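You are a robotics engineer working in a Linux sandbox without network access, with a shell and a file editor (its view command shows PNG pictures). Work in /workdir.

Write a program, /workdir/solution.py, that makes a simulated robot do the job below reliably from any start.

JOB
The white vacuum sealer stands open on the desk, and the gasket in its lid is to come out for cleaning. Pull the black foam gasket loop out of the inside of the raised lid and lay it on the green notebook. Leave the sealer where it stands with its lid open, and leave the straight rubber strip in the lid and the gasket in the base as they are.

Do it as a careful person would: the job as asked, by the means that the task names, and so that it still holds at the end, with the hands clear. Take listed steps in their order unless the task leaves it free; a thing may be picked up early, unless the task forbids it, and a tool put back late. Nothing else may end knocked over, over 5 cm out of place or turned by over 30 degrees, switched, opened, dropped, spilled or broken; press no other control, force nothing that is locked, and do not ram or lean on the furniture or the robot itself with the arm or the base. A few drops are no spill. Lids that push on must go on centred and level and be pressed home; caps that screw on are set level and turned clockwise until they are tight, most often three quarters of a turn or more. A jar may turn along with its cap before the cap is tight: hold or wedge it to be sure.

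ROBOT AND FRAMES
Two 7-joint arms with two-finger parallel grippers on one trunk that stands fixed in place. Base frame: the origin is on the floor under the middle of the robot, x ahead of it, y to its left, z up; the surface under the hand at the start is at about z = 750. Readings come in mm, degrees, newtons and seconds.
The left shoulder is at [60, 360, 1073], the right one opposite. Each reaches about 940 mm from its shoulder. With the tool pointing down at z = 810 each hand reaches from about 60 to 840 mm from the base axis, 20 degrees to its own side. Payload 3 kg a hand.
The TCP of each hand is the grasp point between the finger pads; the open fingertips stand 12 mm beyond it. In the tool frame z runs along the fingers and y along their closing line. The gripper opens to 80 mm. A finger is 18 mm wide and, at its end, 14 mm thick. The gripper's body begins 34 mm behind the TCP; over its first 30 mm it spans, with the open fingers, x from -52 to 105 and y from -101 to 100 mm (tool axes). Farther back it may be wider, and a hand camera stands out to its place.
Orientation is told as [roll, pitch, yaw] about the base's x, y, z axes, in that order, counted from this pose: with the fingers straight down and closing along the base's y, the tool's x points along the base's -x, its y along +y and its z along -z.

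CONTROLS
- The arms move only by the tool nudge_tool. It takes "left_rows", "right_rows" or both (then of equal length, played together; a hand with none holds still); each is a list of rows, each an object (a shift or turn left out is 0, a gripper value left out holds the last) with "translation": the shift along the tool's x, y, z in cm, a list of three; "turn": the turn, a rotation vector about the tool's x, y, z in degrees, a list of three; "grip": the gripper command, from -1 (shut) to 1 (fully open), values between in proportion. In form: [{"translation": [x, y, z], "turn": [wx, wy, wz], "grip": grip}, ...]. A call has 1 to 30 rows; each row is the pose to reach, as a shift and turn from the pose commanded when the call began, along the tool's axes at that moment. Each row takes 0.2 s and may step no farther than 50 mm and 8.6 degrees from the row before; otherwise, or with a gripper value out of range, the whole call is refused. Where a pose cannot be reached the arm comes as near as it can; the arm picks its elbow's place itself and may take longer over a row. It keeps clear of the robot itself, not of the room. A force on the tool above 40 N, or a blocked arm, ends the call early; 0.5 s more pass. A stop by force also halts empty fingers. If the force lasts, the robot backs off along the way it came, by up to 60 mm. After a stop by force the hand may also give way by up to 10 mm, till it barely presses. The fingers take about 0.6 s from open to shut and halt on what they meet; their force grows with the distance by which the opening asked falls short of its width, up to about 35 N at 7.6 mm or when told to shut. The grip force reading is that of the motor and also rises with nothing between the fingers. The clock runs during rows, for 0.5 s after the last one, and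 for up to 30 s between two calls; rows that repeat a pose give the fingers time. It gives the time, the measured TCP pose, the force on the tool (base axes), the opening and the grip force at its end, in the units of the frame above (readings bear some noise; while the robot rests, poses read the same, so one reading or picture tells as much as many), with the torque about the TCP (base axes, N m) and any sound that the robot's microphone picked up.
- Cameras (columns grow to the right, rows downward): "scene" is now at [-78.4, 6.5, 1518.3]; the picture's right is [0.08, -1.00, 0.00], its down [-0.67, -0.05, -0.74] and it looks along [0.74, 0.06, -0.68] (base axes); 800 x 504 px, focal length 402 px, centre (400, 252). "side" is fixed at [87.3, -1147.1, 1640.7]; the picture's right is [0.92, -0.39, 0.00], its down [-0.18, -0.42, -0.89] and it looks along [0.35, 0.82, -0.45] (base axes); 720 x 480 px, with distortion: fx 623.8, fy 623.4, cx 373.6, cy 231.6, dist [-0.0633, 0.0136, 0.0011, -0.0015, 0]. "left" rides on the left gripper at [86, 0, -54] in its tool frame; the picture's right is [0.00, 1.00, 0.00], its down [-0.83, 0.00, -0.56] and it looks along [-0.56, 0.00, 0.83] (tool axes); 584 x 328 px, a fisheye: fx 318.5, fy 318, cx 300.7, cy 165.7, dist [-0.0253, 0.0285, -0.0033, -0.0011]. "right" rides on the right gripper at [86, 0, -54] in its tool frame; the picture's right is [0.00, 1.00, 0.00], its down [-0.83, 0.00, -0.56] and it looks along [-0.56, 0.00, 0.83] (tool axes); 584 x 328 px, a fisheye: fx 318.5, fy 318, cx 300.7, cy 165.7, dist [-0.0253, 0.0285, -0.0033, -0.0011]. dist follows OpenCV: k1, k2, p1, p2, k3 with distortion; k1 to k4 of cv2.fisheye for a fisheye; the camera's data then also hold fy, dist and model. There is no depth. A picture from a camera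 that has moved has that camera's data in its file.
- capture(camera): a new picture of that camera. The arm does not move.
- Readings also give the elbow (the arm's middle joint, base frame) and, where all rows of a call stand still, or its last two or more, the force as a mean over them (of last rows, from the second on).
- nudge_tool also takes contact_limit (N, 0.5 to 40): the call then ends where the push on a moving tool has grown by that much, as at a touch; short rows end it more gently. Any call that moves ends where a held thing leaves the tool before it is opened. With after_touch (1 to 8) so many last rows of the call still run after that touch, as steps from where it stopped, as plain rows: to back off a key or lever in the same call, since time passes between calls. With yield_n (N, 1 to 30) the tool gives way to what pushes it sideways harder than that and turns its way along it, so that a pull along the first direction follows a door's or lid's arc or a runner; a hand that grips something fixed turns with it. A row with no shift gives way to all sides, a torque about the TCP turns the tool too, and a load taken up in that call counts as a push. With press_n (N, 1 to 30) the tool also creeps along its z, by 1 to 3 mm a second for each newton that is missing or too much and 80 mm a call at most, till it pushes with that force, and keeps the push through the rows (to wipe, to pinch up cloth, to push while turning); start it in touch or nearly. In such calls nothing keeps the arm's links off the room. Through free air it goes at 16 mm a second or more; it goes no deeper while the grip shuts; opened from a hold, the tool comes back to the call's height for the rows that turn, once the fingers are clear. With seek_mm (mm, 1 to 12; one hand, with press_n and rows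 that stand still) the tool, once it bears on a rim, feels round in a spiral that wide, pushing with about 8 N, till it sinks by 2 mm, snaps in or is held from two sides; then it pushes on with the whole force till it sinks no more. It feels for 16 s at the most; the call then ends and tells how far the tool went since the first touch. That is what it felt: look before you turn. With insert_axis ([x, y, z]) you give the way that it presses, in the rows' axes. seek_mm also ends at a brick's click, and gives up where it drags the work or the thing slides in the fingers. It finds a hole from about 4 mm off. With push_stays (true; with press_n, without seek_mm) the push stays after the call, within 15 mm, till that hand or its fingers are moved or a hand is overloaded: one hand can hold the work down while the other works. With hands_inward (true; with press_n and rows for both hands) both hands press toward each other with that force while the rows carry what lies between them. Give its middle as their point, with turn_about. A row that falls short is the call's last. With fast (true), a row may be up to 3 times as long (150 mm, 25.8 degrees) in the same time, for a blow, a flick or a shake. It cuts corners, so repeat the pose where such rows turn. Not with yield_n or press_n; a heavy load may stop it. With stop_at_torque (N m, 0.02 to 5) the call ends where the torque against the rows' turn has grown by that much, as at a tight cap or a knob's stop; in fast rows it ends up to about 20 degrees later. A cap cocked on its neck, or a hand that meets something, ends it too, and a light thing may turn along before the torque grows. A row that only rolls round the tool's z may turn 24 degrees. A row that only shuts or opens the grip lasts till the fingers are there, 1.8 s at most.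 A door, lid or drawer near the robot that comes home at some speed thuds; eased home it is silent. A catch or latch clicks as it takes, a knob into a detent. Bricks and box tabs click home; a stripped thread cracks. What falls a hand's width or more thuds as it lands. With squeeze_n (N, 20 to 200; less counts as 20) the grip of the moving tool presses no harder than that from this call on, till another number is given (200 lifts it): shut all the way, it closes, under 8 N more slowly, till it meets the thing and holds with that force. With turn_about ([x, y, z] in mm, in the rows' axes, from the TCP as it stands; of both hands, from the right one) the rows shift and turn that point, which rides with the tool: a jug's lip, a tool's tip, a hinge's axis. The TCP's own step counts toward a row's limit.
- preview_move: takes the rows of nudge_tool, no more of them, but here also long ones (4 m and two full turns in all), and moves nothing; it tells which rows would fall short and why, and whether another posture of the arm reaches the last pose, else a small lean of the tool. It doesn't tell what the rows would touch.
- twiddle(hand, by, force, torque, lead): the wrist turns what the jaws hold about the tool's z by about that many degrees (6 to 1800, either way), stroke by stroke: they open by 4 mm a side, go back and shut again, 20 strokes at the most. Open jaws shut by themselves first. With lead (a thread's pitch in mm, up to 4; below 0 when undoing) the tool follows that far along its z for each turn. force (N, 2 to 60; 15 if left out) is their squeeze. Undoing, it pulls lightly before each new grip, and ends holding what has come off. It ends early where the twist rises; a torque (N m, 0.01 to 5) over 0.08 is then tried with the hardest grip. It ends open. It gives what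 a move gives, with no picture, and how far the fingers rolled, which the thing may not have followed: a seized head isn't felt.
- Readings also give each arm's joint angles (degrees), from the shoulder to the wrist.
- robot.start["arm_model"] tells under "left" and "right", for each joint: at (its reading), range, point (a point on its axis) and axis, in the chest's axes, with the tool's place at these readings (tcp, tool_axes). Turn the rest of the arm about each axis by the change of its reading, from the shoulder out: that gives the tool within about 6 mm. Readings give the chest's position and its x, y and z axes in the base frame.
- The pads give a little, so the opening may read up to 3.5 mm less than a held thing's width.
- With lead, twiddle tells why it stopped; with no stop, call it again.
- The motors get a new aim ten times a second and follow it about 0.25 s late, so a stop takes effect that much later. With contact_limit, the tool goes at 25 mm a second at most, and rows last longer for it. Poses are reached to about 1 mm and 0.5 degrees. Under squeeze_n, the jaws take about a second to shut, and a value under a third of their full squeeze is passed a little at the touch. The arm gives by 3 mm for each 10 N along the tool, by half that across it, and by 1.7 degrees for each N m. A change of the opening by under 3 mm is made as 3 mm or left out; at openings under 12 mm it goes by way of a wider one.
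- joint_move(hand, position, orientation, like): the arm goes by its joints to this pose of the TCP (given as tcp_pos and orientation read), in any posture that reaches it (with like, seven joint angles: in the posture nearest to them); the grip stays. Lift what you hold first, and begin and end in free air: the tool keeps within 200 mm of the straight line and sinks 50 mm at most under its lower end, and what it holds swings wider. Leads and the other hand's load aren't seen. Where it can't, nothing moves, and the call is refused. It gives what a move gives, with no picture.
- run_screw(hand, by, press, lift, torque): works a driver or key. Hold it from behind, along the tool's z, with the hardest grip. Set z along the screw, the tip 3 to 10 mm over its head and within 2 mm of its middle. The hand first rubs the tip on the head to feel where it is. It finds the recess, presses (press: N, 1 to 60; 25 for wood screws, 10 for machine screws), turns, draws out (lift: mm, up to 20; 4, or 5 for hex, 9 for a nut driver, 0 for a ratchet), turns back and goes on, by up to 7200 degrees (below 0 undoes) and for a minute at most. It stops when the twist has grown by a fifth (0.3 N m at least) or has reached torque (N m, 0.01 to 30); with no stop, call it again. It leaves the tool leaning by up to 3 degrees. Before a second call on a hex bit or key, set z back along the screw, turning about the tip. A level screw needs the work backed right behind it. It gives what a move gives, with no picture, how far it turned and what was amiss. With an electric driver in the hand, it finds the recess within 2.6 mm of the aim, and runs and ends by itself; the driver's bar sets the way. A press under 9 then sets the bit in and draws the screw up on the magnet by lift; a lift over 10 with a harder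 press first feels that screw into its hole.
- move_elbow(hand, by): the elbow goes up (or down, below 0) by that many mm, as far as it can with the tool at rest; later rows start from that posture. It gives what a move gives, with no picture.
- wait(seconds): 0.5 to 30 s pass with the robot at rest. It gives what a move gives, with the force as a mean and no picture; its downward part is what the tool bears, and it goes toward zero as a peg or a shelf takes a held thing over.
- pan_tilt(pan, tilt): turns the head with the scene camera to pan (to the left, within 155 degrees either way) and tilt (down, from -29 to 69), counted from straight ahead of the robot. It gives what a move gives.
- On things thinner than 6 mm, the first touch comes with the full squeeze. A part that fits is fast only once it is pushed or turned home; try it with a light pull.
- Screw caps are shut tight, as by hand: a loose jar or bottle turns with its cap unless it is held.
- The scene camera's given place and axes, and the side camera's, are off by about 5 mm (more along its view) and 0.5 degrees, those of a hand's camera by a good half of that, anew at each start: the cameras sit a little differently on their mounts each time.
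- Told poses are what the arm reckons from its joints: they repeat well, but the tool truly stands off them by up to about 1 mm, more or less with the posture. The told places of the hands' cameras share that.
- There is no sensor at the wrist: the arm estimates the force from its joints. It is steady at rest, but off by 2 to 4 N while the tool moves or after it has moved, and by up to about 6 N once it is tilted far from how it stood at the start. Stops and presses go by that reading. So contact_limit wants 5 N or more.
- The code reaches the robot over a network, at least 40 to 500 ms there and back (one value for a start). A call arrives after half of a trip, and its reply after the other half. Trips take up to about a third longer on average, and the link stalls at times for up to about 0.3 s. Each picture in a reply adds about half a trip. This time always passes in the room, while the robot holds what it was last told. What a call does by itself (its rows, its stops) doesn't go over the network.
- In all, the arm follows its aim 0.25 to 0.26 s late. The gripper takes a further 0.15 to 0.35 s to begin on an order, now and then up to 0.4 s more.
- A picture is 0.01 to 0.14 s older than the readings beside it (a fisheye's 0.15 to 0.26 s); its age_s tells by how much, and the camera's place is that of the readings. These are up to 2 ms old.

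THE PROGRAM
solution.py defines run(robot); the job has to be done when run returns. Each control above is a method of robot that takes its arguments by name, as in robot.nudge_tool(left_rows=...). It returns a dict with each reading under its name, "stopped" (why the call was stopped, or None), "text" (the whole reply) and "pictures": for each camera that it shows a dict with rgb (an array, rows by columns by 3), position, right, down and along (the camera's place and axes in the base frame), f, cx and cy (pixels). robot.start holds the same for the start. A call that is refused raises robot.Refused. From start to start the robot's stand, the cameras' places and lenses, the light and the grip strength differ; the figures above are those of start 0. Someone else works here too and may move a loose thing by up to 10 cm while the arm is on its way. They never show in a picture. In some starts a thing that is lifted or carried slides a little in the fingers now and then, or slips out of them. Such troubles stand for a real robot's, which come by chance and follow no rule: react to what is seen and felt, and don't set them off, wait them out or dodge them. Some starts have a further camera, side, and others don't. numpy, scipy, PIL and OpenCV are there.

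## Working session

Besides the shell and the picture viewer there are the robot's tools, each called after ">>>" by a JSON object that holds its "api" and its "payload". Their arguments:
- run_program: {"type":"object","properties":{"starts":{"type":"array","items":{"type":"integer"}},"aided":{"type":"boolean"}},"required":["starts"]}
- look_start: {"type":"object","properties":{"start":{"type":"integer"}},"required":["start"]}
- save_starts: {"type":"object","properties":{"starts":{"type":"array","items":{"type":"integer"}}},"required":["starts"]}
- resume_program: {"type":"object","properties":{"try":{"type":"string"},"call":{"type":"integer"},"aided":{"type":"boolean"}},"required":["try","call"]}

Start 0 reads:
time_s: 0.0
left_tcp_pos: [465.2, 230.2, 1014.0]
left_orientation: [0.0, 0.0, 0.0]
left_ft_force: [0.0, 0.0, 0.0]
left_moment: [0.0, 0.0, 0.0]
left_finger_gap: 80.2
left_gripper_force: 0.1
left_joint angles: [9.7, -17.0, 8.0, 146.0, 3.0, 50.9, 15.5]
left_elbow: [44.0, 351.0, 1399.0]
right_tcp_pos: [580.8, -180.3, 1052.7]
right_orientation: [0.0, 0.1, 0.0]
right_ft_force: [0.0, 0.0, 0.0]
right_moment: [0.0, 0.0, 0.0]
right_finger_gap: 80.2
right_gripper_force: 0.0
right_joint angles: [14.6, 1.7, 4.4, 119.3, -0.2, 59.1, 19.2]
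right_elbow: [146.8, -331.1, 1385.9]
chest position: [-0.0, 0.1, 1073.0]
chest axes: [[1.0, -0.0002, 0.0], [0.0002, 1.0, 0.0], [0.0, 0.0, 1.0]]
head pan, tilt: [4.3, 42.5]
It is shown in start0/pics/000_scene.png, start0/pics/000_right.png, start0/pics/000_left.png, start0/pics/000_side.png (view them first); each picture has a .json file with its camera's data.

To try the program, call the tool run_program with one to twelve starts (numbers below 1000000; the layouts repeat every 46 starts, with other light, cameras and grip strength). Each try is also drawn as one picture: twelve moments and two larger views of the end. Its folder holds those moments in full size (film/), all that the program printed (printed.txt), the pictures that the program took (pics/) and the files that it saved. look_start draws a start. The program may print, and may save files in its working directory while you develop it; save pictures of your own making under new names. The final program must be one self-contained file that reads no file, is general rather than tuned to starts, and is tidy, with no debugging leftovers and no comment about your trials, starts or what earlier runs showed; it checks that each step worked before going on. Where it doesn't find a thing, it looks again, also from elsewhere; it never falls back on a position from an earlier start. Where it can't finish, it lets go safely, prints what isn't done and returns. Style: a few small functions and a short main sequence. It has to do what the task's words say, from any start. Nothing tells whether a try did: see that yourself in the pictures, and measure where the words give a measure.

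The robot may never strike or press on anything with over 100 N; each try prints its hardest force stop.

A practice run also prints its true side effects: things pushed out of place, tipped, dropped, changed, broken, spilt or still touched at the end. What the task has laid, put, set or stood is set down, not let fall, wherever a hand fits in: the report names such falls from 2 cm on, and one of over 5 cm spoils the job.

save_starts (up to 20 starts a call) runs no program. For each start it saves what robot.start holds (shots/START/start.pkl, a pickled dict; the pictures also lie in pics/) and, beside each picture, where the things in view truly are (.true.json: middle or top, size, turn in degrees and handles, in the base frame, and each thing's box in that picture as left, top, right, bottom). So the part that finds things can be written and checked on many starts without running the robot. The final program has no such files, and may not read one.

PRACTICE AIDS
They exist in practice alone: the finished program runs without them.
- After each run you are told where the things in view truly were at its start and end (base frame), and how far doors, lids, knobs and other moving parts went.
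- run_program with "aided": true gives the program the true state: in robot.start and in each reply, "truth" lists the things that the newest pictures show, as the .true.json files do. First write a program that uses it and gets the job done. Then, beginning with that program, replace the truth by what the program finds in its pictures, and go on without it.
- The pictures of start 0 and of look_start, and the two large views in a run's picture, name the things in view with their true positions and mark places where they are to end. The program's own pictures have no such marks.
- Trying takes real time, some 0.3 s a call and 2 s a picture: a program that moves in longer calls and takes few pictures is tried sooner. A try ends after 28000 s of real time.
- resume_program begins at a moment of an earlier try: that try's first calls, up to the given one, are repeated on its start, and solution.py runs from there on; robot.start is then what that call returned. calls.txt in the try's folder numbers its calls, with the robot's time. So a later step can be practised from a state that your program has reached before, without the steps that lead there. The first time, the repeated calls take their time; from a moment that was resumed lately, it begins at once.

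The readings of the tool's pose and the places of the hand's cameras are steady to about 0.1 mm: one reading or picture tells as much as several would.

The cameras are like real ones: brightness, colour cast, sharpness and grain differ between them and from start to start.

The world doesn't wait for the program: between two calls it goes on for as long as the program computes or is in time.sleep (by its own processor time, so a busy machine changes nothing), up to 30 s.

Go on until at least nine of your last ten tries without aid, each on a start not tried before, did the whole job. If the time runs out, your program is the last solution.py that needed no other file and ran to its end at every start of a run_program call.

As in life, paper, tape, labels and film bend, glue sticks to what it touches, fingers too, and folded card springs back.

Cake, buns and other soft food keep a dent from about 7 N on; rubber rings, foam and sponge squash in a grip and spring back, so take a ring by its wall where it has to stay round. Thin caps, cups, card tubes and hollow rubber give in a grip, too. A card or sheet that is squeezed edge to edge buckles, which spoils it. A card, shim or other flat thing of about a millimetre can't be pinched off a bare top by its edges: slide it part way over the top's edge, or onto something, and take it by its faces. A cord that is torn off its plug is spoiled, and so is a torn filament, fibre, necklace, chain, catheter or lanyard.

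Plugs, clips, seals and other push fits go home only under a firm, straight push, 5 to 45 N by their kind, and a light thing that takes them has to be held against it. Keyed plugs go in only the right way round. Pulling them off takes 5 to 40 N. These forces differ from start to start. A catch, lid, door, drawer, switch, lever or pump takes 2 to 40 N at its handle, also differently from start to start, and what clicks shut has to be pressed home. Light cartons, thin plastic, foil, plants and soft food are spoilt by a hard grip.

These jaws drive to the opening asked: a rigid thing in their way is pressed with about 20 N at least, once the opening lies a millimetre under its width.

```bash
cd /workdir && ls -laR . | head -50 && cat start0/pics/*.json
```

```text
.:
total 16
drwxr-xr-x  4 agent agent 4096 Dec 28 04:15 .
drwxr-xr-x 22 root  root  4096 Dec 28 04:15 ..
drwxr-xr-x  2 agent agent 4096 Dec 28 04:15 pics
drwxr-xr-x  3 agent agent 4096 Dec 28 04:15 start0

./pics:
total 8
drwxr-xr-x 2 agent agent 4096 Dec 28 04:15 .
drwxr-xr-x 4 agent agent 4096 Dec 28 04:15 ..

./start0:
total 12
drwxr-xr-x 3 agent agent 4096 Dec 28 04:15 .
drwxr-xr-x 4 agent agent 4096 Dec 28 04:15 ..
drwxr-xr-x 2 agent agent 4096 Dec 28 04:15 pics

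./start0/pics:
total 1596
drwxr-xr-x 2 agent agent   4096 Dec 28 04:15 .
drwxr-xr-x 3 agent agent   4096 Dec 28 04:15 ..
-rw-r--r-- 1 agent agent    269 Jan  1  1970 000_left.json
-rw-r--r-- 1 agent agent 254315 Jan  1  1970 000_left.png
-rw-r--r-- 1 agent agent    274 Jan  1  1970 000_right.json
-rw-r--r-- 1 agent agent 284124 Jan  1  1970 000_right.png
-rw-r--r-- 1 agent agent    193 Jan  1  1970 000_scene.json
-rw-r--r-- 1 agent agent 498185 Jan  1  1970 000_scene.png
-rw-r--r-- 1 agent agent    275 Jan  1  1970 000_side.json
-rw-r--r-- 1 agent agent 564935 Jan  1  1970 000_side.png
{"position": [378.1, 230.0, 1068.4], "right": [0.0006, 1.0, 0.0], "down": [0.8265, -0.0005, 0.5628], "along": [0.5628, -0.0003, -0.8265], "f": 318.5, "cx": 300.7, "cy": 165.7, "fy": 318.0, "dist": [-0.0253, 0.0285, -0.0033, -0.0011], "model": "fisheye", "age_s": 0.184}{"position": [494.7, -179.7, 1107.6], "right": [0.0014, 1.0, -0.0006], "down": [0.8274, -0.0008, 0.5617], "along": [0.5617, -0.0013, -0.8274], "f": 318.5, "cx": 300.7, "cy": 165.7, "fy": 318.0, "dist": [-0.0253, 0.0285, -0.0033, -0.0011], "model": "fisheye", "age_s": 0.182}{"position": [-78.4, 6.5, 1518.3], "right": [0.0756, -0.9971, 0.0], "down": [-0.6732, -0.051, -0.7377], "along": [0.7356, 0.0558, -0.6751], "f": 402.1, "cx": 400.0, "cy": 252.0, "age_s": 0.023}{"position": [87.3, -1147.1, 1640.7], "right": [0.9219, -0.3873, 0.0], "down": [-0.1756, -0.418, -0.8913], "along": [0.3452, 0.8218, -0.4533], "f": 623.8, "cx": 373.6, "cy": 231.6, "fy": 623.4, "dist": [-0.0633, 0.0136, 0.0011, -0.0015, 0], "model": "radial", "age_s": 0.031}
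```

View /workdir/start0/pics/000_scene.png

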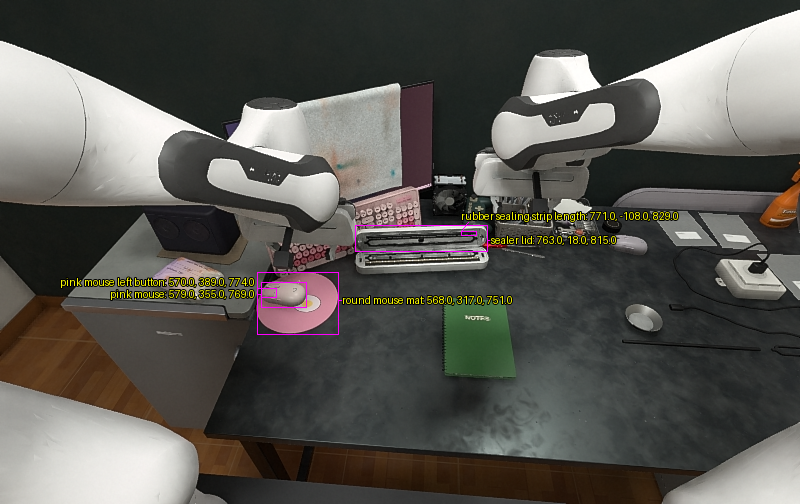

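View /workdir/start0/pics/000_right.png

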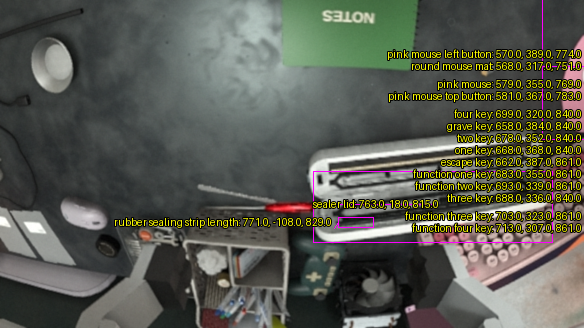

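View /workdir/start0/pics/000_left.png

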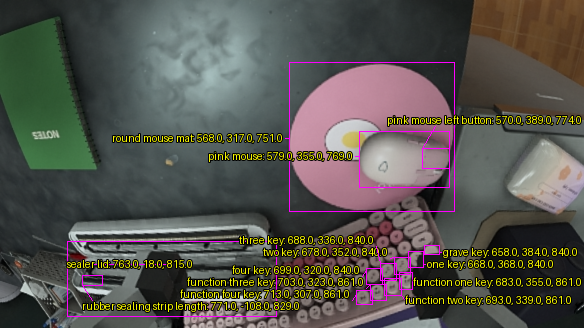

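View /workdir/start0/pics/000_side.png

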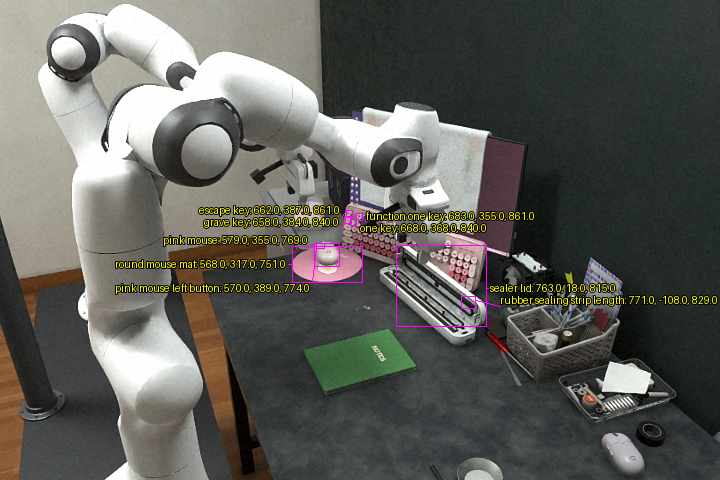

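>>> {"api": "save_starts", "payload": {"starts": [0,1,2,3,4,5,6,7,8,9,10,11,12,13,14,15,16,17,18,19]}}

```text
shots/0: start.pkl, pics/000_scene.true.json, pics/000_right.true.json, pics/000_left.true.json, pics/000_side.true.json
shots/1: start.pkl, pics/000_scene.true.json, pics/000_right.true.json, pics/000_left.true.json, pics/000_side.true.json
shots/2: start.pkl, pics/000_scene.true.json, pics/000_right.true.json, pics/000_left.true.json, pics/000_side.true.json
shots/3: start.pkl, pics/000_scene.true.json, pics/000_right.true.json, pics/000_left.true.json, pics/000_side.true.json
shots/4: start.pkl, pics/000_scene.true.json, pics/000_right.true.json, pics/000_left.true.json, pics/000_side.true.json
shots/5: start.pkl, pics/000_scene.true.json, pics/000_right.true.json, pics/000_left.true.json, pics/000_side.true.json
shots/6: start.pkl, pics/000_scene.true.json, pics/000_right.true.json, pics/000_left.true.json, pics/000_side.true.json
shots/7: start.pkl, pics/000_scene.true.json, pics/000_right.true.json, pics/000_left.true.json, pics/000_side.true.json
shots/8: start.pkl, pics/000_scene.true.json, pics/000_right.true.json, pics/000_left.true.json, pics/000_side.true.json
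shots/9: start.pkl, pics/000_scene.true.json, pics/000_right.true.json, pics/000_left.true.json, pics/000_side.true.json
shots/10: start.pkl, pics/000_scene.true.json, pics/000_right.true.json, pics/000_left.true.json, pics/000_side.true.json
shots/11: start.pkl, pics/000_scene.true.json, pics/000_right.true.json, pics/000_left.true.json, pics/000_side.true.json
shots/12: start.pkl, pics/000_scene.true.json, pics/000_right.true.json, pics/000_left.true.json, pics/000_side.true.json
shots/13: start.pkl, pics/000_scene.true.json, pics/000_right.true.json, pics/000_left.true.json, pics/000_side.true.json
shots/14: start.pkl, pics/000_scene.true.json, pics/000_right.true.json, pics/000_left.true.json, pics/000_side.true.json
shots/15: start.pkl, pics/000_scene.true.json, pics/000_right.true.json, pics/000_left.true.json, pics/000_side.true.json
shots/16: start.pkl, pics/000_scene.true.json, pics/000_right.true.json, pics/000_left.true.json, pics/000_side.true.json
shots/17: start.pkl, pics/000_scene.true.json, pics/000_right.true.json, pics/000_left.true.json, pics/000_side.true.json
shots/18: start.pkl, pics/000_scene.true.json, pics/000_right.true.json, pics/000_left.true.json, pics/000_side.true.json
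shots/19: start.pkl, pics/000_scene.true.json, pics/000_right.true.json, pics/000_left.true.json, pics/000_side.true.json
```

```bash
cd /workdir && ls shots/0 shots/0/pics; python3 -c "
import json
for c in ['scene','right']:
  d=json.load(open(f'shots/0/pics/000_{c}.true.json'))
  print(type(d), len(d))
  for t in (d if isinstance(d,list) else d.items()): print(t)
" | cut -c1-400; nproc; free -g; python3 -V; pip list 2>/dev/null
```

```text
shots/0:
pics
start.pkl

shots/0/pics:
000_left.json
000_left.png
000_left.true.json
000_right.json
000_right.png
000_right.true.json
000_scene.json
000_scene.png
000_scene.true.json
000_side.json
000_side.png
000_side.true.json
<class 'dict'> 2
('time_s', 0.0)
('things', [{'name': 'sealer lid', 'centre': [763.0, 18.0, 815.0], 'handles': [[762.0, 17.0, 846.0]], 'moves': 'turns', 'axis': [-0.13, 0.99, 0.0], 'pivot': [749.0, 16.0, 784.0], 'now': 93.0, 'shut_open': [0.0, 93.0], 'box': [355, 225, 487, 251]}, {'name': 'pink mouse top button', 'centre': [581.0, 367.0, 783.0], 'moves': 'slides', 'axis': [0.0, 0.0, -1.0], 'now': -0.0, 'shut_open': [0.0, 1.0]}, {
<class 'dict'> 2
('time_s', 0.0)
('things', [{'name': 'sealer lid', 'centre': [763.0, 18.0, 815.0], 'handles': [[762.0, 17.0, 846.0]], 'moves': 'turns', 'axis': [-0.13, 0.99, 0.0], 'pivot': [749.0, 16.0, 784.0], 'now': 93.0, 'shut_open': [0.0, 93.0], 'box': [313, 171, 552, 242]}, {'name': 'pink mouse top button', 'centre': [581.0, 367.0, 783.0], 'moves': 'slides', 'axis': [0.0, 0.0, -1.0], 'now': -0.0, 'shut_open': [0.0, 1.0], 'b
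2
               total        used        free      shared  buff/cache   available
Mem:               3           0           3           0           0           3
Swap:              0           0           0
Python 3.13.15
```

```bash
cd /workdir && python3 -c "
import pickle
d=pickle.load(open('shots/0/start.pkl','rb'))
for k,v in d.items():
  if k=='pictures':
    for c,p in v.items(): print(c,{a:(b if a!='rgb' else b.shape) for a,b in p.items()})
  else: print(k,repr(v)[:3000])
"
```

```text
stopped None
text 'time_s: 0.0\nleft_tcp_pos: [465.2, 230.2, 1014.0]\nleft_orientation: [0.0, 0.0, 0.0]\nleft_ft_force: [0.0, 0.0, 0.0]\nleft_moment: [0.0, 0.0, 0.0]\nleft_finger_gap: 80.2\nleft_gripper_force: 0.1\nleft_joint angles: [9.7, -17.0, 8.0, 146.0, 3.0, 50.9, 15.5]\nleft_elbow: [44.0, 351.0, 1399.0]\nright_tcp_pos: [580.8, -180.3, 1052.7]\nright_orientation: [0.0, 0.1, 0.0]\nright_ft_force: [0.0, 0.0, 0.0]\nright_moment: [0.0, 0.0, 0.0]\nright_finger_gap: 80.2\nright_gripper_force: 0.0\nright_joint angles: [14.6, 1.7, 4.4, 119.3, -0.2, 59.1, 19.2]\nright_elbow: [146.8, -331.1, 1385.9]\nchest position: [-0.0, 0.1, 1073.0]\nchest axes: [[1.0, -0.0002, 0.0], [0.0002, 1.0, 0.0], [0.0, 0.0, 1.0]]\nhead pan, tilt: [4.3, 42.5]'
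time_s 0.0
left_tcp_pos [465.2, 230.2, 1014.0]
left_orientation [0.0, 0.0, 0.0]
left_ft_force [0.0, 0.0, 0.0]
left_moment [0.0, 0.0, 0.0]
left_finger_gap 80.2
left_gripper_force 0.1
left_joint angles [9.7, -17.0, 8.0, 146.0, 3.0, 50.9, 15.5]
left_elbow [44.0, 351.0, 1399.0]
right_tcp_pos [580.8, -180.3, 1052.7]
right_orientation [0.0, 0.1, 0.0]
right_ft_force [0.0, 0.0, 0.0]
right_moment [0.0, 0.0, 0.0]
right_finger_gap 80.2
right_gripper_force 0.0
right_joint angles [14.6, 1.7, 4.4, 119.3, -0.2, 59.1, 19.2]
right_elbow [146.8, -331.1, 1385.9]
chest position [-0.0, 0.1, 1073.0]
chest axes [[1.0, -0.0002, 0.0], [0.0002, 1.0, 0.0], [0.0, 0.0, 1.0]]
head pan, tilt [4.3, 42.5]
scene {'position': array([ -78.4,    6.5, 1518.3]), 'right': array([ 0.0756, -0.9971,  0.    ]), 'down': array([-0.6732, -0.051 , -0.7377]), 'along': array([ 0.7356,  0.0558, -0.6751]), 'f': 402.1, 'cx': 400.0, 'cy': 252.0, 'age_s': 0.023, 'rgb': (504, 800, 3)}
right {'position': array([ 494.7, -179.7, 1107.6]), 'right': array([ 1.4e-03,  1.0e+00, -6.0e-04]), 'down': array([ 8.274e-01, -8.000e-04,  5.617e-01]), 'along': array([ 0.5617, -0.0013, -0.8274]), 'f': 318.5, 'cx': 300.7, 'cy': 165.7, 'fy': 318.0, 'dist': array([-0.0253,  0.0285, -0.0033, -0.0011]), 'model': 'fisheye', 'age_s': 0.182, 'rgb': (328, 584, 3)}
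left {'position': array([ 378.1,  230. , 1068.4]), 'right': array([6.e-04, 1.e+00, 0.e+00]), 'down': array([ 8.265e-01, -5.000e-04,  5.628e-01]), 'along': array([ 5.628e-01, -3.000e-04, -8.265e-01]), 'f': 318.5, 'cx': 300.7, 'cy': 165.7, 'fy': 318.0, 'dist': array([-0.0253,  0.0285, -0.0033, -0.0011]), 'model': 'fisheye', 'age_s': 0.184, 'rgb': (328, 584, 3)}
side {'position': array([   87.3, -1147.1,  1640.7]), 'right': array([ 0.9219, -0.3873,  0.    ]), 'down': array([-0.1756, -0.418 , -0.8913]), 'along': array([ 0.3452,  0.8218, -0.4533]), 'f': 623.8, 'cx': 373.6, 'cy': 231.6, 'fy': 623.4, 'dist': array([-0.0633,  0.0136,  0.0011, -0.0015,  0.    ]), 'model': 'radial', 'age_s': 0.031, 'rgb': (480, 720, 3)}
arm_model {'left': {'at': [9.67, -16.99, 8.01, 145.95, 3.0, 50.89, 15.47], 'range': [[-164.0, 164.0], [-99.0, 99.0], [-164.0, 164.0], [6.0, 174.0], [-164.0, 164.0], [-33.0, 179.0], [-209.0, 119.0]], 'point': [[60.0, 360.0, 0.0], [60.0, 360.0, 0.0], [-31.0, 375.5, 302.2], [44.1, 351.1, 326.1], [380.3, 253.7, 148.0], [380.3, 253.7, 148.0], [465.2, 230.3, 41.0]], 'axis': [[0.0, 0.0, -1.0], [0.1679, 0.9858, 0.0], [0.288, -0.0491, -0.9564], [0.2976, 0.9538, 0.0407], [-0.7483, 0.2066, 0.6304], [0.2662, 0.9639, 0.0001], [-0.0005, 0.0001, 1.0]], 'slides': [False, False, False, False, False, False, False], 'tcp': [465.3, 230.3, -59.0], 'tool_axes': [[-1.0, -0.0005, -0.0005], [-0.0005, 1.0, -0.0001], [0.0005, -0.0001, -1.0]]}, 'right': {'at': [14.65, 1.66, 4.43, 119.31, -0.16, 59.12, 19.18], 'range': [[-164.0, 164.0], [-99.0, 99.0], [-164.0, 164.0], [6.0, 174.0], [-164.0, 164.0], [-33.0, 179.0], [-209.0, 119.0]], 'point': [[60.0, -360.0, 0.0], [60.0, -360.0, 0.0], [68.9, -357.7, 315.9], [146.8, -330.7, 313.5], [498.0, -209.0, 186.7], [498.0, -209.0, 186.7], [581.0, -180.1, 79.6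]], 'axis': [[0.0, 0.0, 1.0], [-0.2529, 0.9675, 0.0], [0.028, 0.0073, 0.9996], [-0.3268, 0.9451, 0.0022], [0.81, 0.2814, -0.5144], [-0.3282, 0.9446, -0.0002], [-0.0012, -0.0006, -1.0]], 'slides': [False, False, False, False, False, False, False], 'tcp': [580.9, -180.2, -20.4], 'tool_axes': [[-1.0, 0.0004, 0.0012], [0.0004, 1.0, -0.0006], [-0.0012, -0.0006, -1.0]]}}
```

```bash
cd /workdir && python3 -c "
import json
for c in ['scene']:
  d=json.load(open(f'shots/0/pics/000_{c}.true.json'))
  for t in d['things']: 
    if ' key' not in t['name']: print(t)
" | cut -c1-600; python3 -c "
import numpy, scipy, cv2, PIL; print(numpy.__version__, scipy.__version__, cv2.__version__, PIL.__version__)
import matplotlib"
```

```text
{'name': 'sealer lid', 'centre': [763.0, 18.0, 815.0], 'handles': [[762.0, 17.0, 846.0]], 'moves': 'turns', 'axis': [-0.13, 0.99, 0.0], 'pivot': [749.0, 16.0, 784.0], 'now': 93.0, 'shut_open': [0.0, 93.0], 'box': [355, 225, 487, 251]}
{'name': 'pink mouse top button', 'centre': [581.0, 367.0, 783.0], 'moves': 'slides', 'axis': [0.0, 0.0, -1.0], 'now': -0.0, 'shut_open': [0.0, 1.0]}
{'name': 'round mouse mat', 'centre': [568.0, 317.0, 751.0], 'size': [200.0, 200.0, 2.0], 'yaw': -90.0, 'tilt': 0, 'foot_top_z': [750.0, 752.0], 'box': [257, 272, 338, 334]}
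{'name': 'pink mouse', 'centre': [579.0, 355.0, 769.0], 'size': [65.0, 114.0, 34.0], 'yaw': -8.0, 'tilt': 0, 'foot_top_z': [752.0, 786.0], 'box': [261, 282, 306, 307]}
{'name': 'rubber sealing strip length', 'centre': [771.0, -108.0, 829.0], 'moves': 'turns', 'axis': [-0.06, -0.01, -1.0], 'pivot': [768.0, -88.0, 829.0], 'now': -0.0, 'shut_open': [0.0, 50.0], 'box': [461, 231, 476, 235]}
{'name': 'pink mouse left button', 'centre': [570.0, 389.0, 774.0], 'moves': 'slides', 'axis': [0.0, 0.0, -1.0], 'now': -0.0, 'shut_open': [0.0, 1.0], 'box': [261, 288, 276, 297]}
2.3.5 1.16.1 4.12.0 12.3.0Traceback (most recent call last):
  File "<string>", line 3, in <module>
    import matplotlib
ModuleNotFoundError: No module named 'matplotlib'
```

```bash
cd /workdir && python3 -c "
import json,pickle
for s in range(20):
  names={}
  for c in ['scene','left','right','side']:
    try: d=json.load(open(f'shots/{s}/pics/000_{c}.true.json'))
    except: continue
    for t in d['things']: 
      if ' key' not in t['name'] and 'mouse' not in t['name']: names[t['name']]=t
  st=pickle.load(open(f'shots/{s}/start.pkl','rb'))
  print(s, list(st['pictures']), st['left_tcp_pos'], st['right_tcp_pos'], st['chest position'], st['head pan, tilt'])
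  for n,t in names.items(): print('   ',{k:v for k,v in t.items() if k not in('box','moves')})
" | cut -c1-300
```

```text
0 ['scene', 'right', 'left', 'side'] [465.2, 230.2, 1014.0] [580.8, -180.3, 1052.7] [-0.0, 0.1, 1073.0] [4.3, 42.5]
    {'name': 'sealer lid', 'centre': [763.0, 18.0, 815.0], 'handles': [[762.0, 17.0, 846.0]], 'axis': [-0.13, 0.99, 0.0], 'pivot': [749.0, 16.0, 784.0], 'now': 93.0, 'shut_open': [0.0, 93.0]}
    {'name': 'rubber sealing strip length', 'centre': [771.0, -108.0, 829.0], 'axis': [-0.06, -0.01, -1.0], 'pivot': [768.0, -88.0, 829.0], 'now': -0.0, 'shut_open': [0.0, 50.0]}
1 ['scene', 'right', 'left', 'side'] [609.7, 168.2, 988.1] [528.9, -257.6, 985.0] [-0.1, -0.0, 1073.2] [-15.2, 51.7]
    {'name': 'sealer lid', 'centre': [813.0, -32.0, 815.0], 'handles': [[812.0, -33.0, 846.0]], 'axis': [-0.13, 0.99, 0.0], 'pivot': [799.0, -34.0, 784.0], 'now': 93.0, 'shut_open': [0.0, 93.0]}
2 ['scene', 'right', 'left', 'side'] [578.4, 289.0, 1036.5] [552.4, -164.5, 991.6] [0.1, 0.2, 1073.1] [0.6, 38.3]
    {'name': 'sealer lid', 'centre': [813.0, 68.0, 815.0], 'handles': [[812.0, 67.0, 846.0]], 'axis': [-0.13, 0.99, 0.0], 'pivot': [799.0, 66.0, 784.0], 'now': 93.0, 'shut_open': [0.0, 93.0]}
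    {'name': 'notebook', 'centre': [540.0, -70.0, 756.0], 'size': [155.0, 210.0, 13.0], 'yaw': -90.0, 'tilt': 0, 'foot_top_z': [750.0, 763.0]}
3 ['scene', 'right', 'left', 'side'] [600.1, 269.1, 987.5] [551.7, -205.5, 1015.0] [0.0, -0.0, 1072.8] [-2.1, 43.1]
    {'name': 'sealer lid', 'centre': [863.0, 18.0, 815.0], 'handles': [[862.0, 17.0, 846.0]], 'axis': [-0.13, 0.99, 0.0], 'pivot': [849.0, 16.0, 784.0], 'now': 93.0, 'shut_open': [0.0, 93.0]}
4 ['scene', 'right', 'left', 'side'] [559.4, 313.3, 1013.6] [501.8, -189.8, 1004.4] [-0.0, 0.1, 1073.0] [5.7, 28.5]
    {'name': 'sealer lid', 'centre': [813.0, 18.0, 815.0], 'handles': [[812.0, 17.0, 846.0]], 'axis': [-0.13, 0.99, 0.0], 'pivot': [799.0, 16.0, 784.0], 'now': 93.0, 'shut_open': [0.0, 93.0]}
    {'name': 'notebook', 'centre': [540.0, -120.0, 756.0], 'size': [155.0, 210.0, 13.0], 'yaw': -90.0, 'tilt': 0, 'foot_top_z': [750.0, 763.0]}
5 ['scene', 'right', 'left', 'side'] [497.2, 169.1, 1065.1] [488.6, -232.9, 1016.6] [-0.0, -0.0, 1073.0] [11.8, 29.4]
    {'name': 'sealer lid', 'centre': [763.0, 18.0, 815.0], 'handles': [[762.0, 17.0, 846.0]], 'axis': [-0.13, 0.99, 0.0], 'pivot': [749.0, 16.0, 784.0], 'now': 93.0, 'shut_open': [0.0, 93.0]}
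    {'name': 'notebook', 'centre': [490.0, -120.0, 756.0], 'size': [155.0, 210.0, 13.0], 'yaw': -90.0, 'tilt': 0, 'foot_top_z': [750.0, 763.0]}
    {'name': 'stained hand towel', 'centre': [820.0, 247.0, 1013.0], 'corners': [[933.0, 100.0, 1010.0], [735.0, 410.0, 992.0], [699.0, 387.0, 898.0], [892.0, 80.0, 894.0]], 'top_z': 1161.0, 'own_corners': [[699.0, 387.0, 898.0], [892.0, 80.0, 894.0], [923.0, 100.0, 846.0], [736.0, 404.0, 842.0]], '
    {'name': 'rubber sealing strip length', 'centre': [737.0, 141.0, 829.0], 'axis': [0.06, 0.01, 1.0], 'pivot': [740.0, 121.0, 829.0], 'now': -0.0, 'shut_open': [0.0, 50.0]}
6 ['scene', 'right', 'left', 'side'] [566.4, 166.8, 978.6] [531.0, -254.2, 1078.2] [0.2, -0.2, 1073.1] [17.2, 29.0]
    {'name': 'sealer lid', 'centre': [813.0, -32.0, 815.0], 'handles': [[812.0, -33.0, 846.0]], 'axis': [-0.13, 0.99, 0.0], 'pivot': [799.0, -34.0, 784.0], 'now': 93.0, 'shut_open': [0.0, 93.0]}
7 ['scene', 'right', 'left', 'side'] [552.8, 302.8, 1068.0] [539.2, -150.4, 989.3] [-0.1, 0.0, 1073.1] [0.8, 38.2]
    {'name': 'sealer lid', 'centre': [813.0, 68.0, 815.0], 'handles': [[812.0, 67.0, 846.0]], 'axis': [-0.13, 0.99, 0.0], 'pivot': [799.0, 66.0, 784.0], 'now': 93.0, 'shut_open': [0.0, 93.0]}
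    {'name': 'notebook', 'centre': [540.0, -70.0, 756.0], 'size': [155.0, 210.0, 13.0], 'yaw': -90.0, 'tilt': 0, 'foot_top_z': [750.0, 763.0]}
8 ['scene', 'right', 'left', 'side'] [457.4, 253.3, 1024.3] [596.3, -179.2, 1025.2] [-0.1, -0.0, 1073.0] [-7.9, 43.4]
    {'name': 'sealer lid', 'centre': [863.0, 18.0, 815.0], 'handles': [[862.0, 17.0, 846.0]], 'axis': [-0.13, 0.99, 0.0], 'pivot': [849.0, 16.0, 784.0], 'now': 93.0, 'shut_open': [0.0, 93.0]}
    {'name': 'notebook', 'centre': [590.0, -120.0, 756.0], 'size': [155.0, 210.0, 13.0], 'yaw': -90.0, 'tilt': 0, 'foot_top_z': [750.0, 763.0]}
    {'name': 'rubber sealing strip length', 'centre': [860.0, -25.0, 829.0], 'axis': [-0.06, -0.01, -1.0], 'pivot': [857.0, -4.0, 829.0], 'now': 0.2, 'shut_open': [0.0, 50.0]}
    {'name': 'rubber sealing strip', 'centre': [854.0, 16.0, 829.0], 'size': [41.0, 8.0, 7.0], 'yaw': -82.0, 'tilt': 87, 'foot_top_z': [824.0, 833.0]}
    {'name': 'scrap of tape', 'centre': [687.0, 68.0, 751.0], 'size': [20.0, 11.0, 1.0], 'yaw': -70.0, 'tilt': 0, 'foot_top_z': [750.0, 751.0]}
9 ['scene', 'right', 'left', 'side'] [608.1, 305.5, 1014.2] [611.9, -199.1, 980.5] [-0.1, 0.0, 1073.0] [19.9, 43.9]
    {'name': 'sealer lid', 'centre': [813.0, 18.0, 815.0], 'handles': [[812.0, 17.0, 846.0]], 'axis': [-0.13, 0.99, 0.0], 'pivot': [799.0, 16.0, 784.0], 'now': 93.0, 'shut_open': [0.0, 93.0]}
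10 ['scene', 'right', 'left', 'side'] [615.3, 225.4, 989.1] [629.6, -270.9, 1080.7] [0.1, 0.2, 1073.0] [8.3, 41.5]
    {'name': 'sealer lid', 'centre': [763.0, 18.0, 815.0], 'handles': [[762.0, 17.0, 846.0]], 'axis': [-0.13, 0.99, 0.0], 'pivot': [749.0, 16.0, 784.0], 'now': 93.0, 'shut_open': [0.0, 93.0]}
11 ['scene', 'right', 'left', 'side'] [590.4, 192.7, 1035.0] [569.0, -330.4, 1039.5] [-0.1, 0.0, 1073.0] [-9.9, 51.2]
    {'name': 'sealer lid', 'centre': [813.0, -32.0, 815.0], 'handles': [[812.0, -33.0, 846.0]], 'axis': [-0.13, 0.99, 0.0], 'pivot': [799.0, -34.0, 784.0], 'now': 93.0, 'shut_open': [0.0, 93.0]}
12 ['scene', 'right', 'left', 'side'] [479.9, 253.1, 1003.7] [488.4, -185.3, 1027.9] [-0.1, 0.1, 1073.3] [5.4, 49.5]
    {'name': 'sealer lid', 'centre': [813.0, 68.0, 815.0], 'handles': [[812.0, 67.0, 846.0]], 'axis': [-0.13, 0.99, 0.0], 'pivot': [799.0, 66.0, 784.0], 'now': 93.0, 'shut_open': [0.0, 93.0]}
    {'name': 'notebook', 'centre': [540.0, -70.0, 756.0], 'size': [155.0, 210.0, 13.0], 'yaw': -90.0, 'tilt': 0, 'foot_top_z': [750.0, 763.0]}
13 ['scene', 'right', 'left', 'side'] [601.4, 325.7, 993.7] [606.5, -283.5, 1029.5] [-0.1, -0.2, 1073.0] [21.6, 34.3]
    {'name': 'sealer lid', 'centre': [863.0, 18.0, 815.0], 'handles': [[862.0, 18.0, 846.0]], 'axis': [-0.13, 0.99, 0.0], 'pivot': [849.0, 16.0, 784.0], 'now': 93.0, 'shut_open': [0.0, 93.0]}
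14 ['scene', 'right', 'left', 'side'] [515.8, 206.5, 1026.7] [546.6, -213.3, 1025.7] [-0.1, -0.1, 1072.9] [13.7, 43.7]
    {'name': 'sealer lid', 'centre': [813.0, 18.0, 815.0], 'handles': [[812.0, 17.0, 846.0]], 'axis': [-0.13, 0.99, 0.0], 'pivot': [799.0, 16.0, 784.0], 'now': 93.0, 'shut_open': [0.0, 93.0]}
    {'name': 'notebook', 'centre': [540.0, -120.0, 756.0], 'size': [155.0, 210.0, 13.0], 'yaw': -90.0, 'tilt': 0, 'foot_top_z': [750.0, 763.0]}
15 ['scene', 'right', 'left', 'side'] [646.5, 262.4, 1062.1] [558.3, -230.0, 1007.0] [0.1, 0.1, 1072.9] [-3.1, 35.4]
    {'name': 'sealer lid', 'centre': [763.0, 18.0, 815.0], 'handles': [[762.0, 17.0, 846.0]], 'axis': [-0.13, 0.99, 0.0], 'pivot': [749.0, 16.0, 784.0], 'now': 93.0, 'shut_open': [0.0, 93.0]}
    {'name': 'stained hand towel', 'centre': [820.0, 247.0, 1013.0], 'corners': [[933.0, 100.0, 1010.0], [735.0, 410.0, 992.0], [699.0, 387.0, 898.0], [892.0, 80.0, 894.0]], 'top_z': 1161.0, 'own_corners': [[699.0, 387.0, 898.0], [892.0, 80.0, 894.0], [923.0, 100.0, 846.0], [736.0, 404.0, 842.0]], '
16 ['scene', 'right', 'left', 'side'] [627.6, 280.8, 1072.6] [472.7, -223.2, 986.7] [0.1, -0.1, 1073.0] [-16.6, 51.0]
    {'name': 'sealer lid', 'centre': [813.0, -32.0, 815.0], 'handles': [[812.0, -33.0, 846.0]], 'axis': [-0.13, 0.99, 0.0], 'pivot': [799.0, -34.0, 784.0], 'now': 93.0, 'shut_open': [0.0, 93.0]}
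    {'name': 'notebook', 'centre': [540.0, -170.0, 756.0], 'size': [155.0, 210.0, 13.0], 'yaw': -90.0, 'tilt': 0, 'foot_top_z': [750.0, 763.0]}
    {'name': 'stained hand towel', 'centre': [870.0, 197.0, 1013.0], 'corners': [[983.0, 50.0, 1010.0], [785.0, 360.0, 992.0], [749.0, 337.0, 898.0], [942.0, 30.0, 894.0]], 'top_z': 1161.0, 'own_corners': [[749.0, 337.0, 898.0], [942.0, 30.0, 894.0], [973.0, 50.0, 846.0], [786.0, 354.0, 842.0]], 'li
17 ['scene', 'right', 'left', 'side'] [529.1, 247.7, 990.9] [596.1, -162.8, 1041.8] [0.0, 0.0, 1073.0] [-1.6, 40.7]
    {'name': 'sealer lid', 'centre': [813.0, 68.0, 815.0], 'handles': [[812.0, 68.0, 846.0]], 'axis': [-0.13, 0.99, 0.0], 'pivot': [799.0, 66.0, 784.0], 'now': 93.0, 'shut_open': [0.0, 93.0]}
    {'name': 'scrap of tape', 'centre': [637.0, 118.0, 751.0], 'size': [20.0, 11.0, 1.0], 'yaw': -70.0, 'tilt': 0, 'foot_top_z': [750.0, 751.0]}
18 ['scene', 'right', 'left', 'side'] [616.2, 220.6, 1053.6] [508.2, -173.5, 980.5] [0.1, -0.1, 1073.0] [-15.5, 48.1]
    {'name': 'sealer lid', 'centre': [863.0, 18.0, 815.0], 'handles': [[862.0, 17.0, 846.0]], 'axis': [-0.13, 0.99, 0.0], 'pivot': [849.0, 16.0, 784.0], 'now': 93.0, 'shut_open': [0.0, 93.0]}
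    {'name': 'notebook', 'centre': [590.0, -120.0, 756.0], 'size': [155.0, 210.0, 13.0], 'yaw': -90.0, 'tilt': 0, 'foot_top_z': [750.0, 763.0]}
19 ['scene', 'right', 'left', 'side'] [525.1, 278.6, 1063.0] [478.4, -239.9, 1025.4] [0.1, 0.0, 1073.1] [7.1, 51.0]
    {'name': 'sealer lid', 'centre': [813.0, 18.0, 815.0], 'handles': [[812.0, 17.0, 846.0]], 'axis': [-0.13, 0.99, 0.0], 'pivot': [799.0, 16.0, 784.0], 'now': 93.0, 'shut_open': [0.0, 93.0]}
    {'name': 'notebook', 'centre': [540.0, -120.0, 756.0], 'size': [155.0, 210.0, 13.0], 'yaw': -90.0, 'tilt': 0, 'foot_top_z': [750.0, 763.0]}
```

```bash
cd /workdir && python3 -c "
import cv2,numpy as np
ims=[cv2.imread(f'shots/{s}/pics/000_scene.png') for s in range(20)]
print([i.shape for i in ims])
for k in range(2):
  sub=[cv2.resize(i,(600,378)) for i in ims[k*9:k*9+9]]
  cv2.imwrite(f'/tmp/m{k}.png',np.vstack([np.hstack(sub[r*3:r*3+3]) for r in range(3)]))
i=ims[0][205:295,335:505]
cv2.imwrite('/tmp/z.png',cv2.resize(i,None,fx=7,fy=7,interpolation=cv2.INTER_CUBIC))
"
```

```text
[(504, 800, 3), (504, 800, 3), (504, 800, 3), (504, 800, 3), (504, 800, 3), (504, 800, 3), (504, 800, 3), (504, 800, 3), (504, 800, 3), (504, 800, 3), (504, 800, 3), (504, 800, 3), (504, 800, 3), (504, 800, 3), (504, 800, 3), (504, 800, 3), (504, 800, 3), (504, 800, 3), (504, 800, 3), (504, 800, 3)]
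```

View /tmp/m0.png

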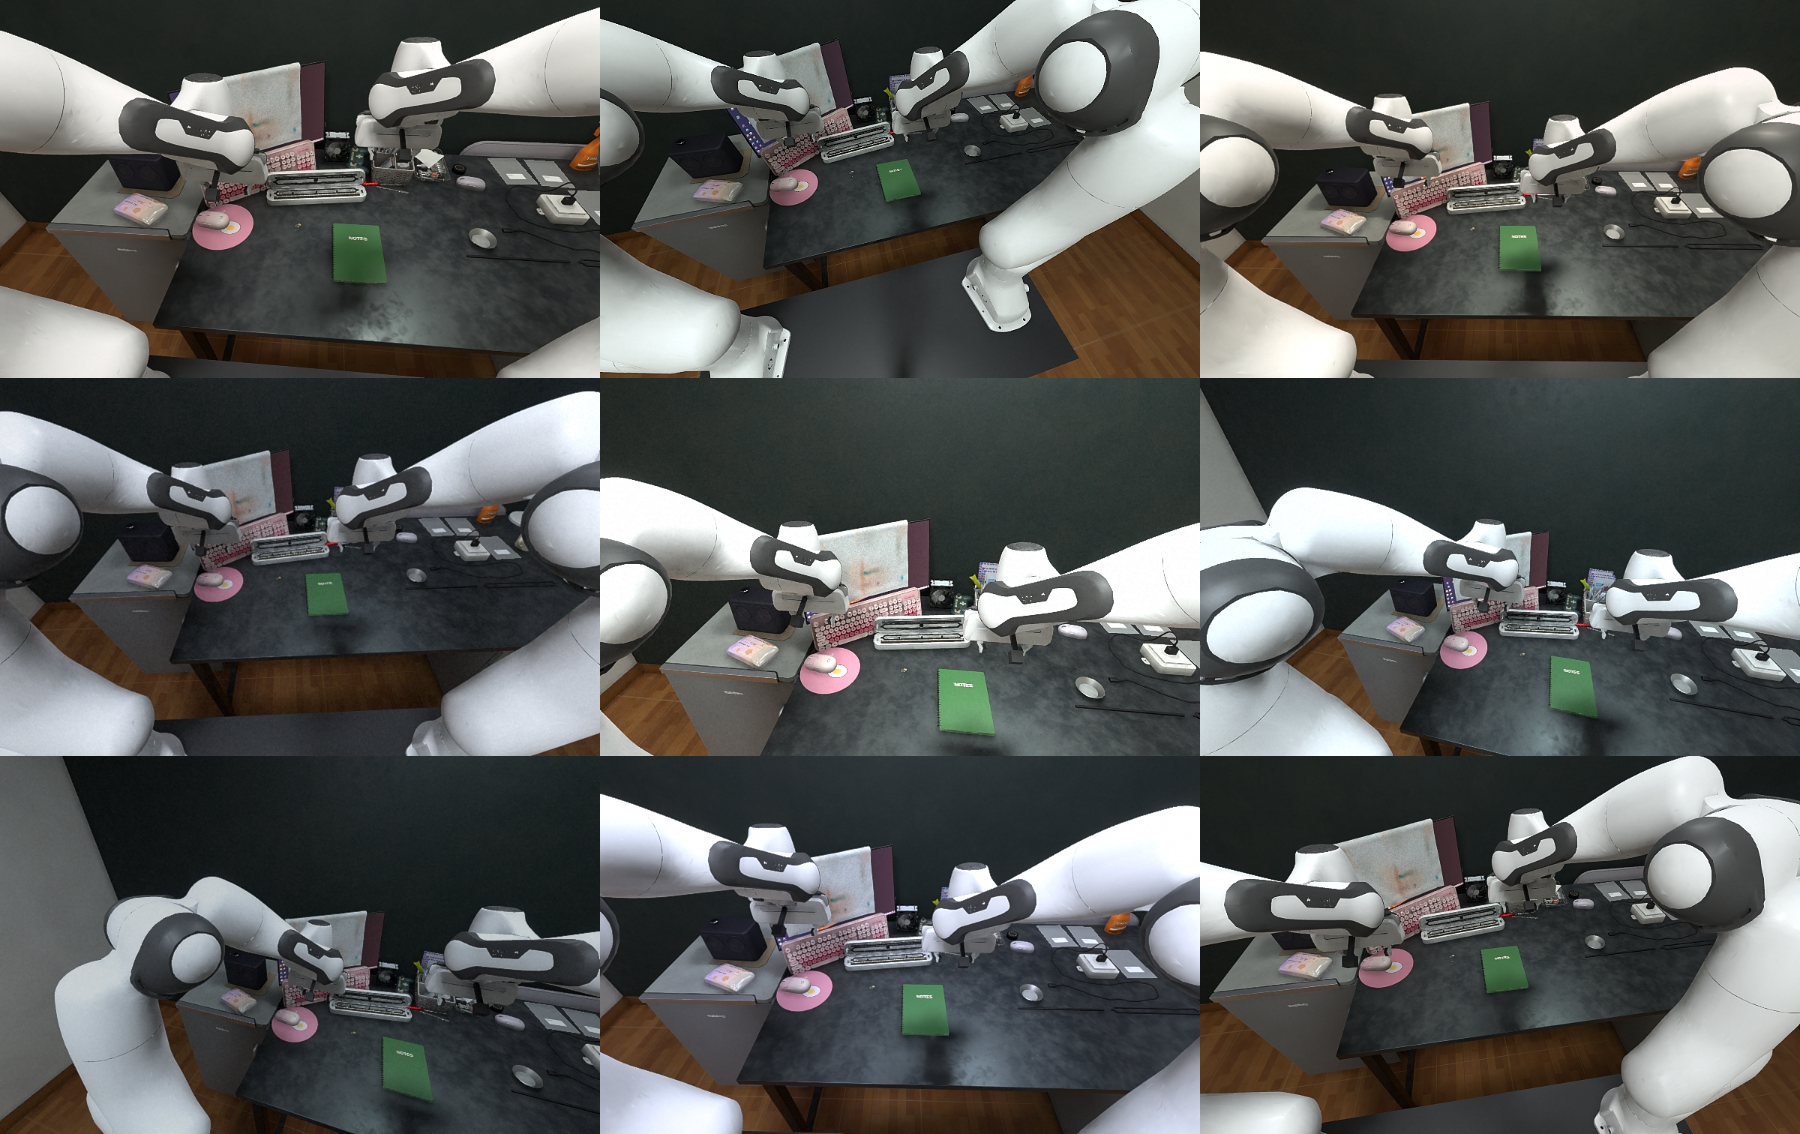

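View /tmp/z.png

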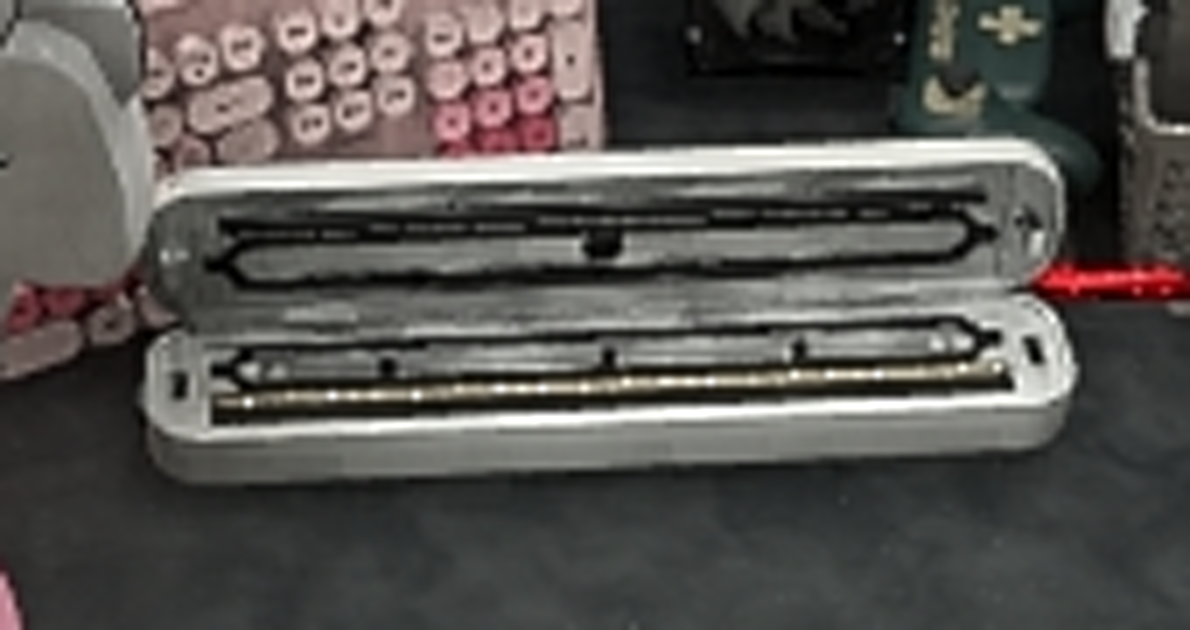

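>>> {"api": "save_starts", "payload": {"starts": [20,21,22,23,24,25,26,27,28,29,30,31,32,33,34,35,36,37,38,39]}}

```text
shots/20: start.pkl, pics/000_scene.true.json, pics/000_right.true.json, pics/000_left.true.json, pics/000_side.true.json
shots/21: start.pkl, pics/000_scene.true.json, pics/000_right.true.json, pics/000_left.true.json, pics/000_side.true.json
shots/22: start.pkl, pics/000_scene.true.json, pics/000_right.true.json, pics/000_left.true.json, pics/000_side.true.json
shots/23: start.pkl, pics/000_scene.true.json, pics/000_right.true.json, pics/000_left.true.json, pics/000_side.true.json
shots/24: start.pkl, pics/000_scene.true.json, pics/000_right.true.json, pics/000_left.true.json, pics/000_side.true.json
shots/25: start.pkl, pics/000_scene.true.json, pics/000_right.true.json, pics/000_left.true.json, pics/000_side.true.json
shots/26: start.pkl, pics/000_scene.true.json, pics/000_right.true.json, pics/000_left.true.json, pics/000_side.true.json
shots/27: start.pkl, pics/000_scene.true.json, pics/000_right.true.json, pics/000_left.true.json, pics/000_side.true.json
shots/28: start.pkl, pics/000_scene.true.json, pics/000_right.true.json, pics/000_left.true.json, pics/000_side.true.json
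shots/29: start.pkl, pics/000_scene.true.json, pics/000_right.true.json, pics/000_left.true.json, pics/000_side.true.json
shots/30: start.pkl, pics/000_scene.true.json, pics/000_right.true.json, pics/000_left.true.json, pics/000_side.true.json
shots/31: start.pkl, pics/000_scene.true.json, pics/000_right.true.json, pics/000_left.true.json, pics/000_side.true.json
shots/32: start.pkl, pics/000_scene.true.json, pics/000_right.true.json, pics/000_left.true.json, pics/000_side.true.json
shots/33: start.pkl, pics/000_scene.true.json, pics/000_right.true.json, pics/000_left.true.json, pics/000_side.true.json
shots/34: start.pkl, pics/000_scene.true.json, pics/000_right.true.json, pics/000_left.true.json, pics/000_side.true.json
shots/35: start.pkl, pics/000_scene.true.json, pics/000_right.true.json, pics/000_left.true.json, pics/000_side.true.json
shots/36: start.pkl, pics/000_scene.true.json, pics/000_right.true.json, pics/000_left.true.json, pics/000_side.true.json
shots/37: start.pkl, pics/000_scene.true.json, pics/000_right.true.json, pics/000_left.true.json, pics/000_side.true.json
shots/38: start.pkl, pics/000_scene.true.json, pics/000_right.true.json, pics/000_left.true.json, pics/000_side.true.json
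shots/39: start.pkl, pics/000_scene.true.json, pics/000_right.true.json, pics/000_left.true.json, pics/000_side.true.json
```

>>> {"api": "save_starts", "payload": {"starts": [40,41,42,43,44,45,46,47,48,1000,20001,345678]}}

```text
shots/40: start.pkl, pics/000_scene.true.json, pics/000_right.true.json, pics/000_left.true.json, pics/000_side.true.json
shots/41: start.pkl, pics/000_scene.true.json, pics/000_right.true.json, pics/000_left.true.json, pics/000_side.true.json
shots/42: start.pkl, pics/000_scene.true.json, pics/000_right.true.json, pics/000_left.true.json, pics/000_side.true.json
shots/43: start.pkl, pics/000_scene.true.json, pics/000_right.true.json, pics/000_left.true.json, pics/000_side.true.json
shots/44: start.pkl, pics/000_scene.true.json, pics/000_right.true.json, pics/000_left.true.json, pics/000_side.true.json
shots/45: start.pkl, pics/000_scene.true.json, pics/000_right.true.json, pics/000_left.true.json, pics/000_side.true.json
shots/46: start.pkl, pics/000_scene.true.json, pics/000_right.true.json, pics/000_left.true.json, pics/000_side.true.json
shots/47: start.pkl, pics/000_scene.true.json, pics/000_right.true.json, pics/000_left.true.json, pics/000_side.true.json
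shots/48: start.pkl, pics/000_scene.true.json, pics/000_right.true.json, pics/000_left.true.json, pics/000_side.true.json
shots/1000: start.pkl, pics/000_scene.true.json, pics/000_right.true.json, pics/000_left.true.json, pics/000_side.true.json
shots/20001: start.pkl, pics/000_scene.true.json, pics/000_right.true.json, pics/000_left.true.json, pics/000_side.true.json
shots/345678: start.pkl, pics/000_scene.true.json, pics/000_right.true.json, pics/000_left.true.json, pics/000_side.true.json
```

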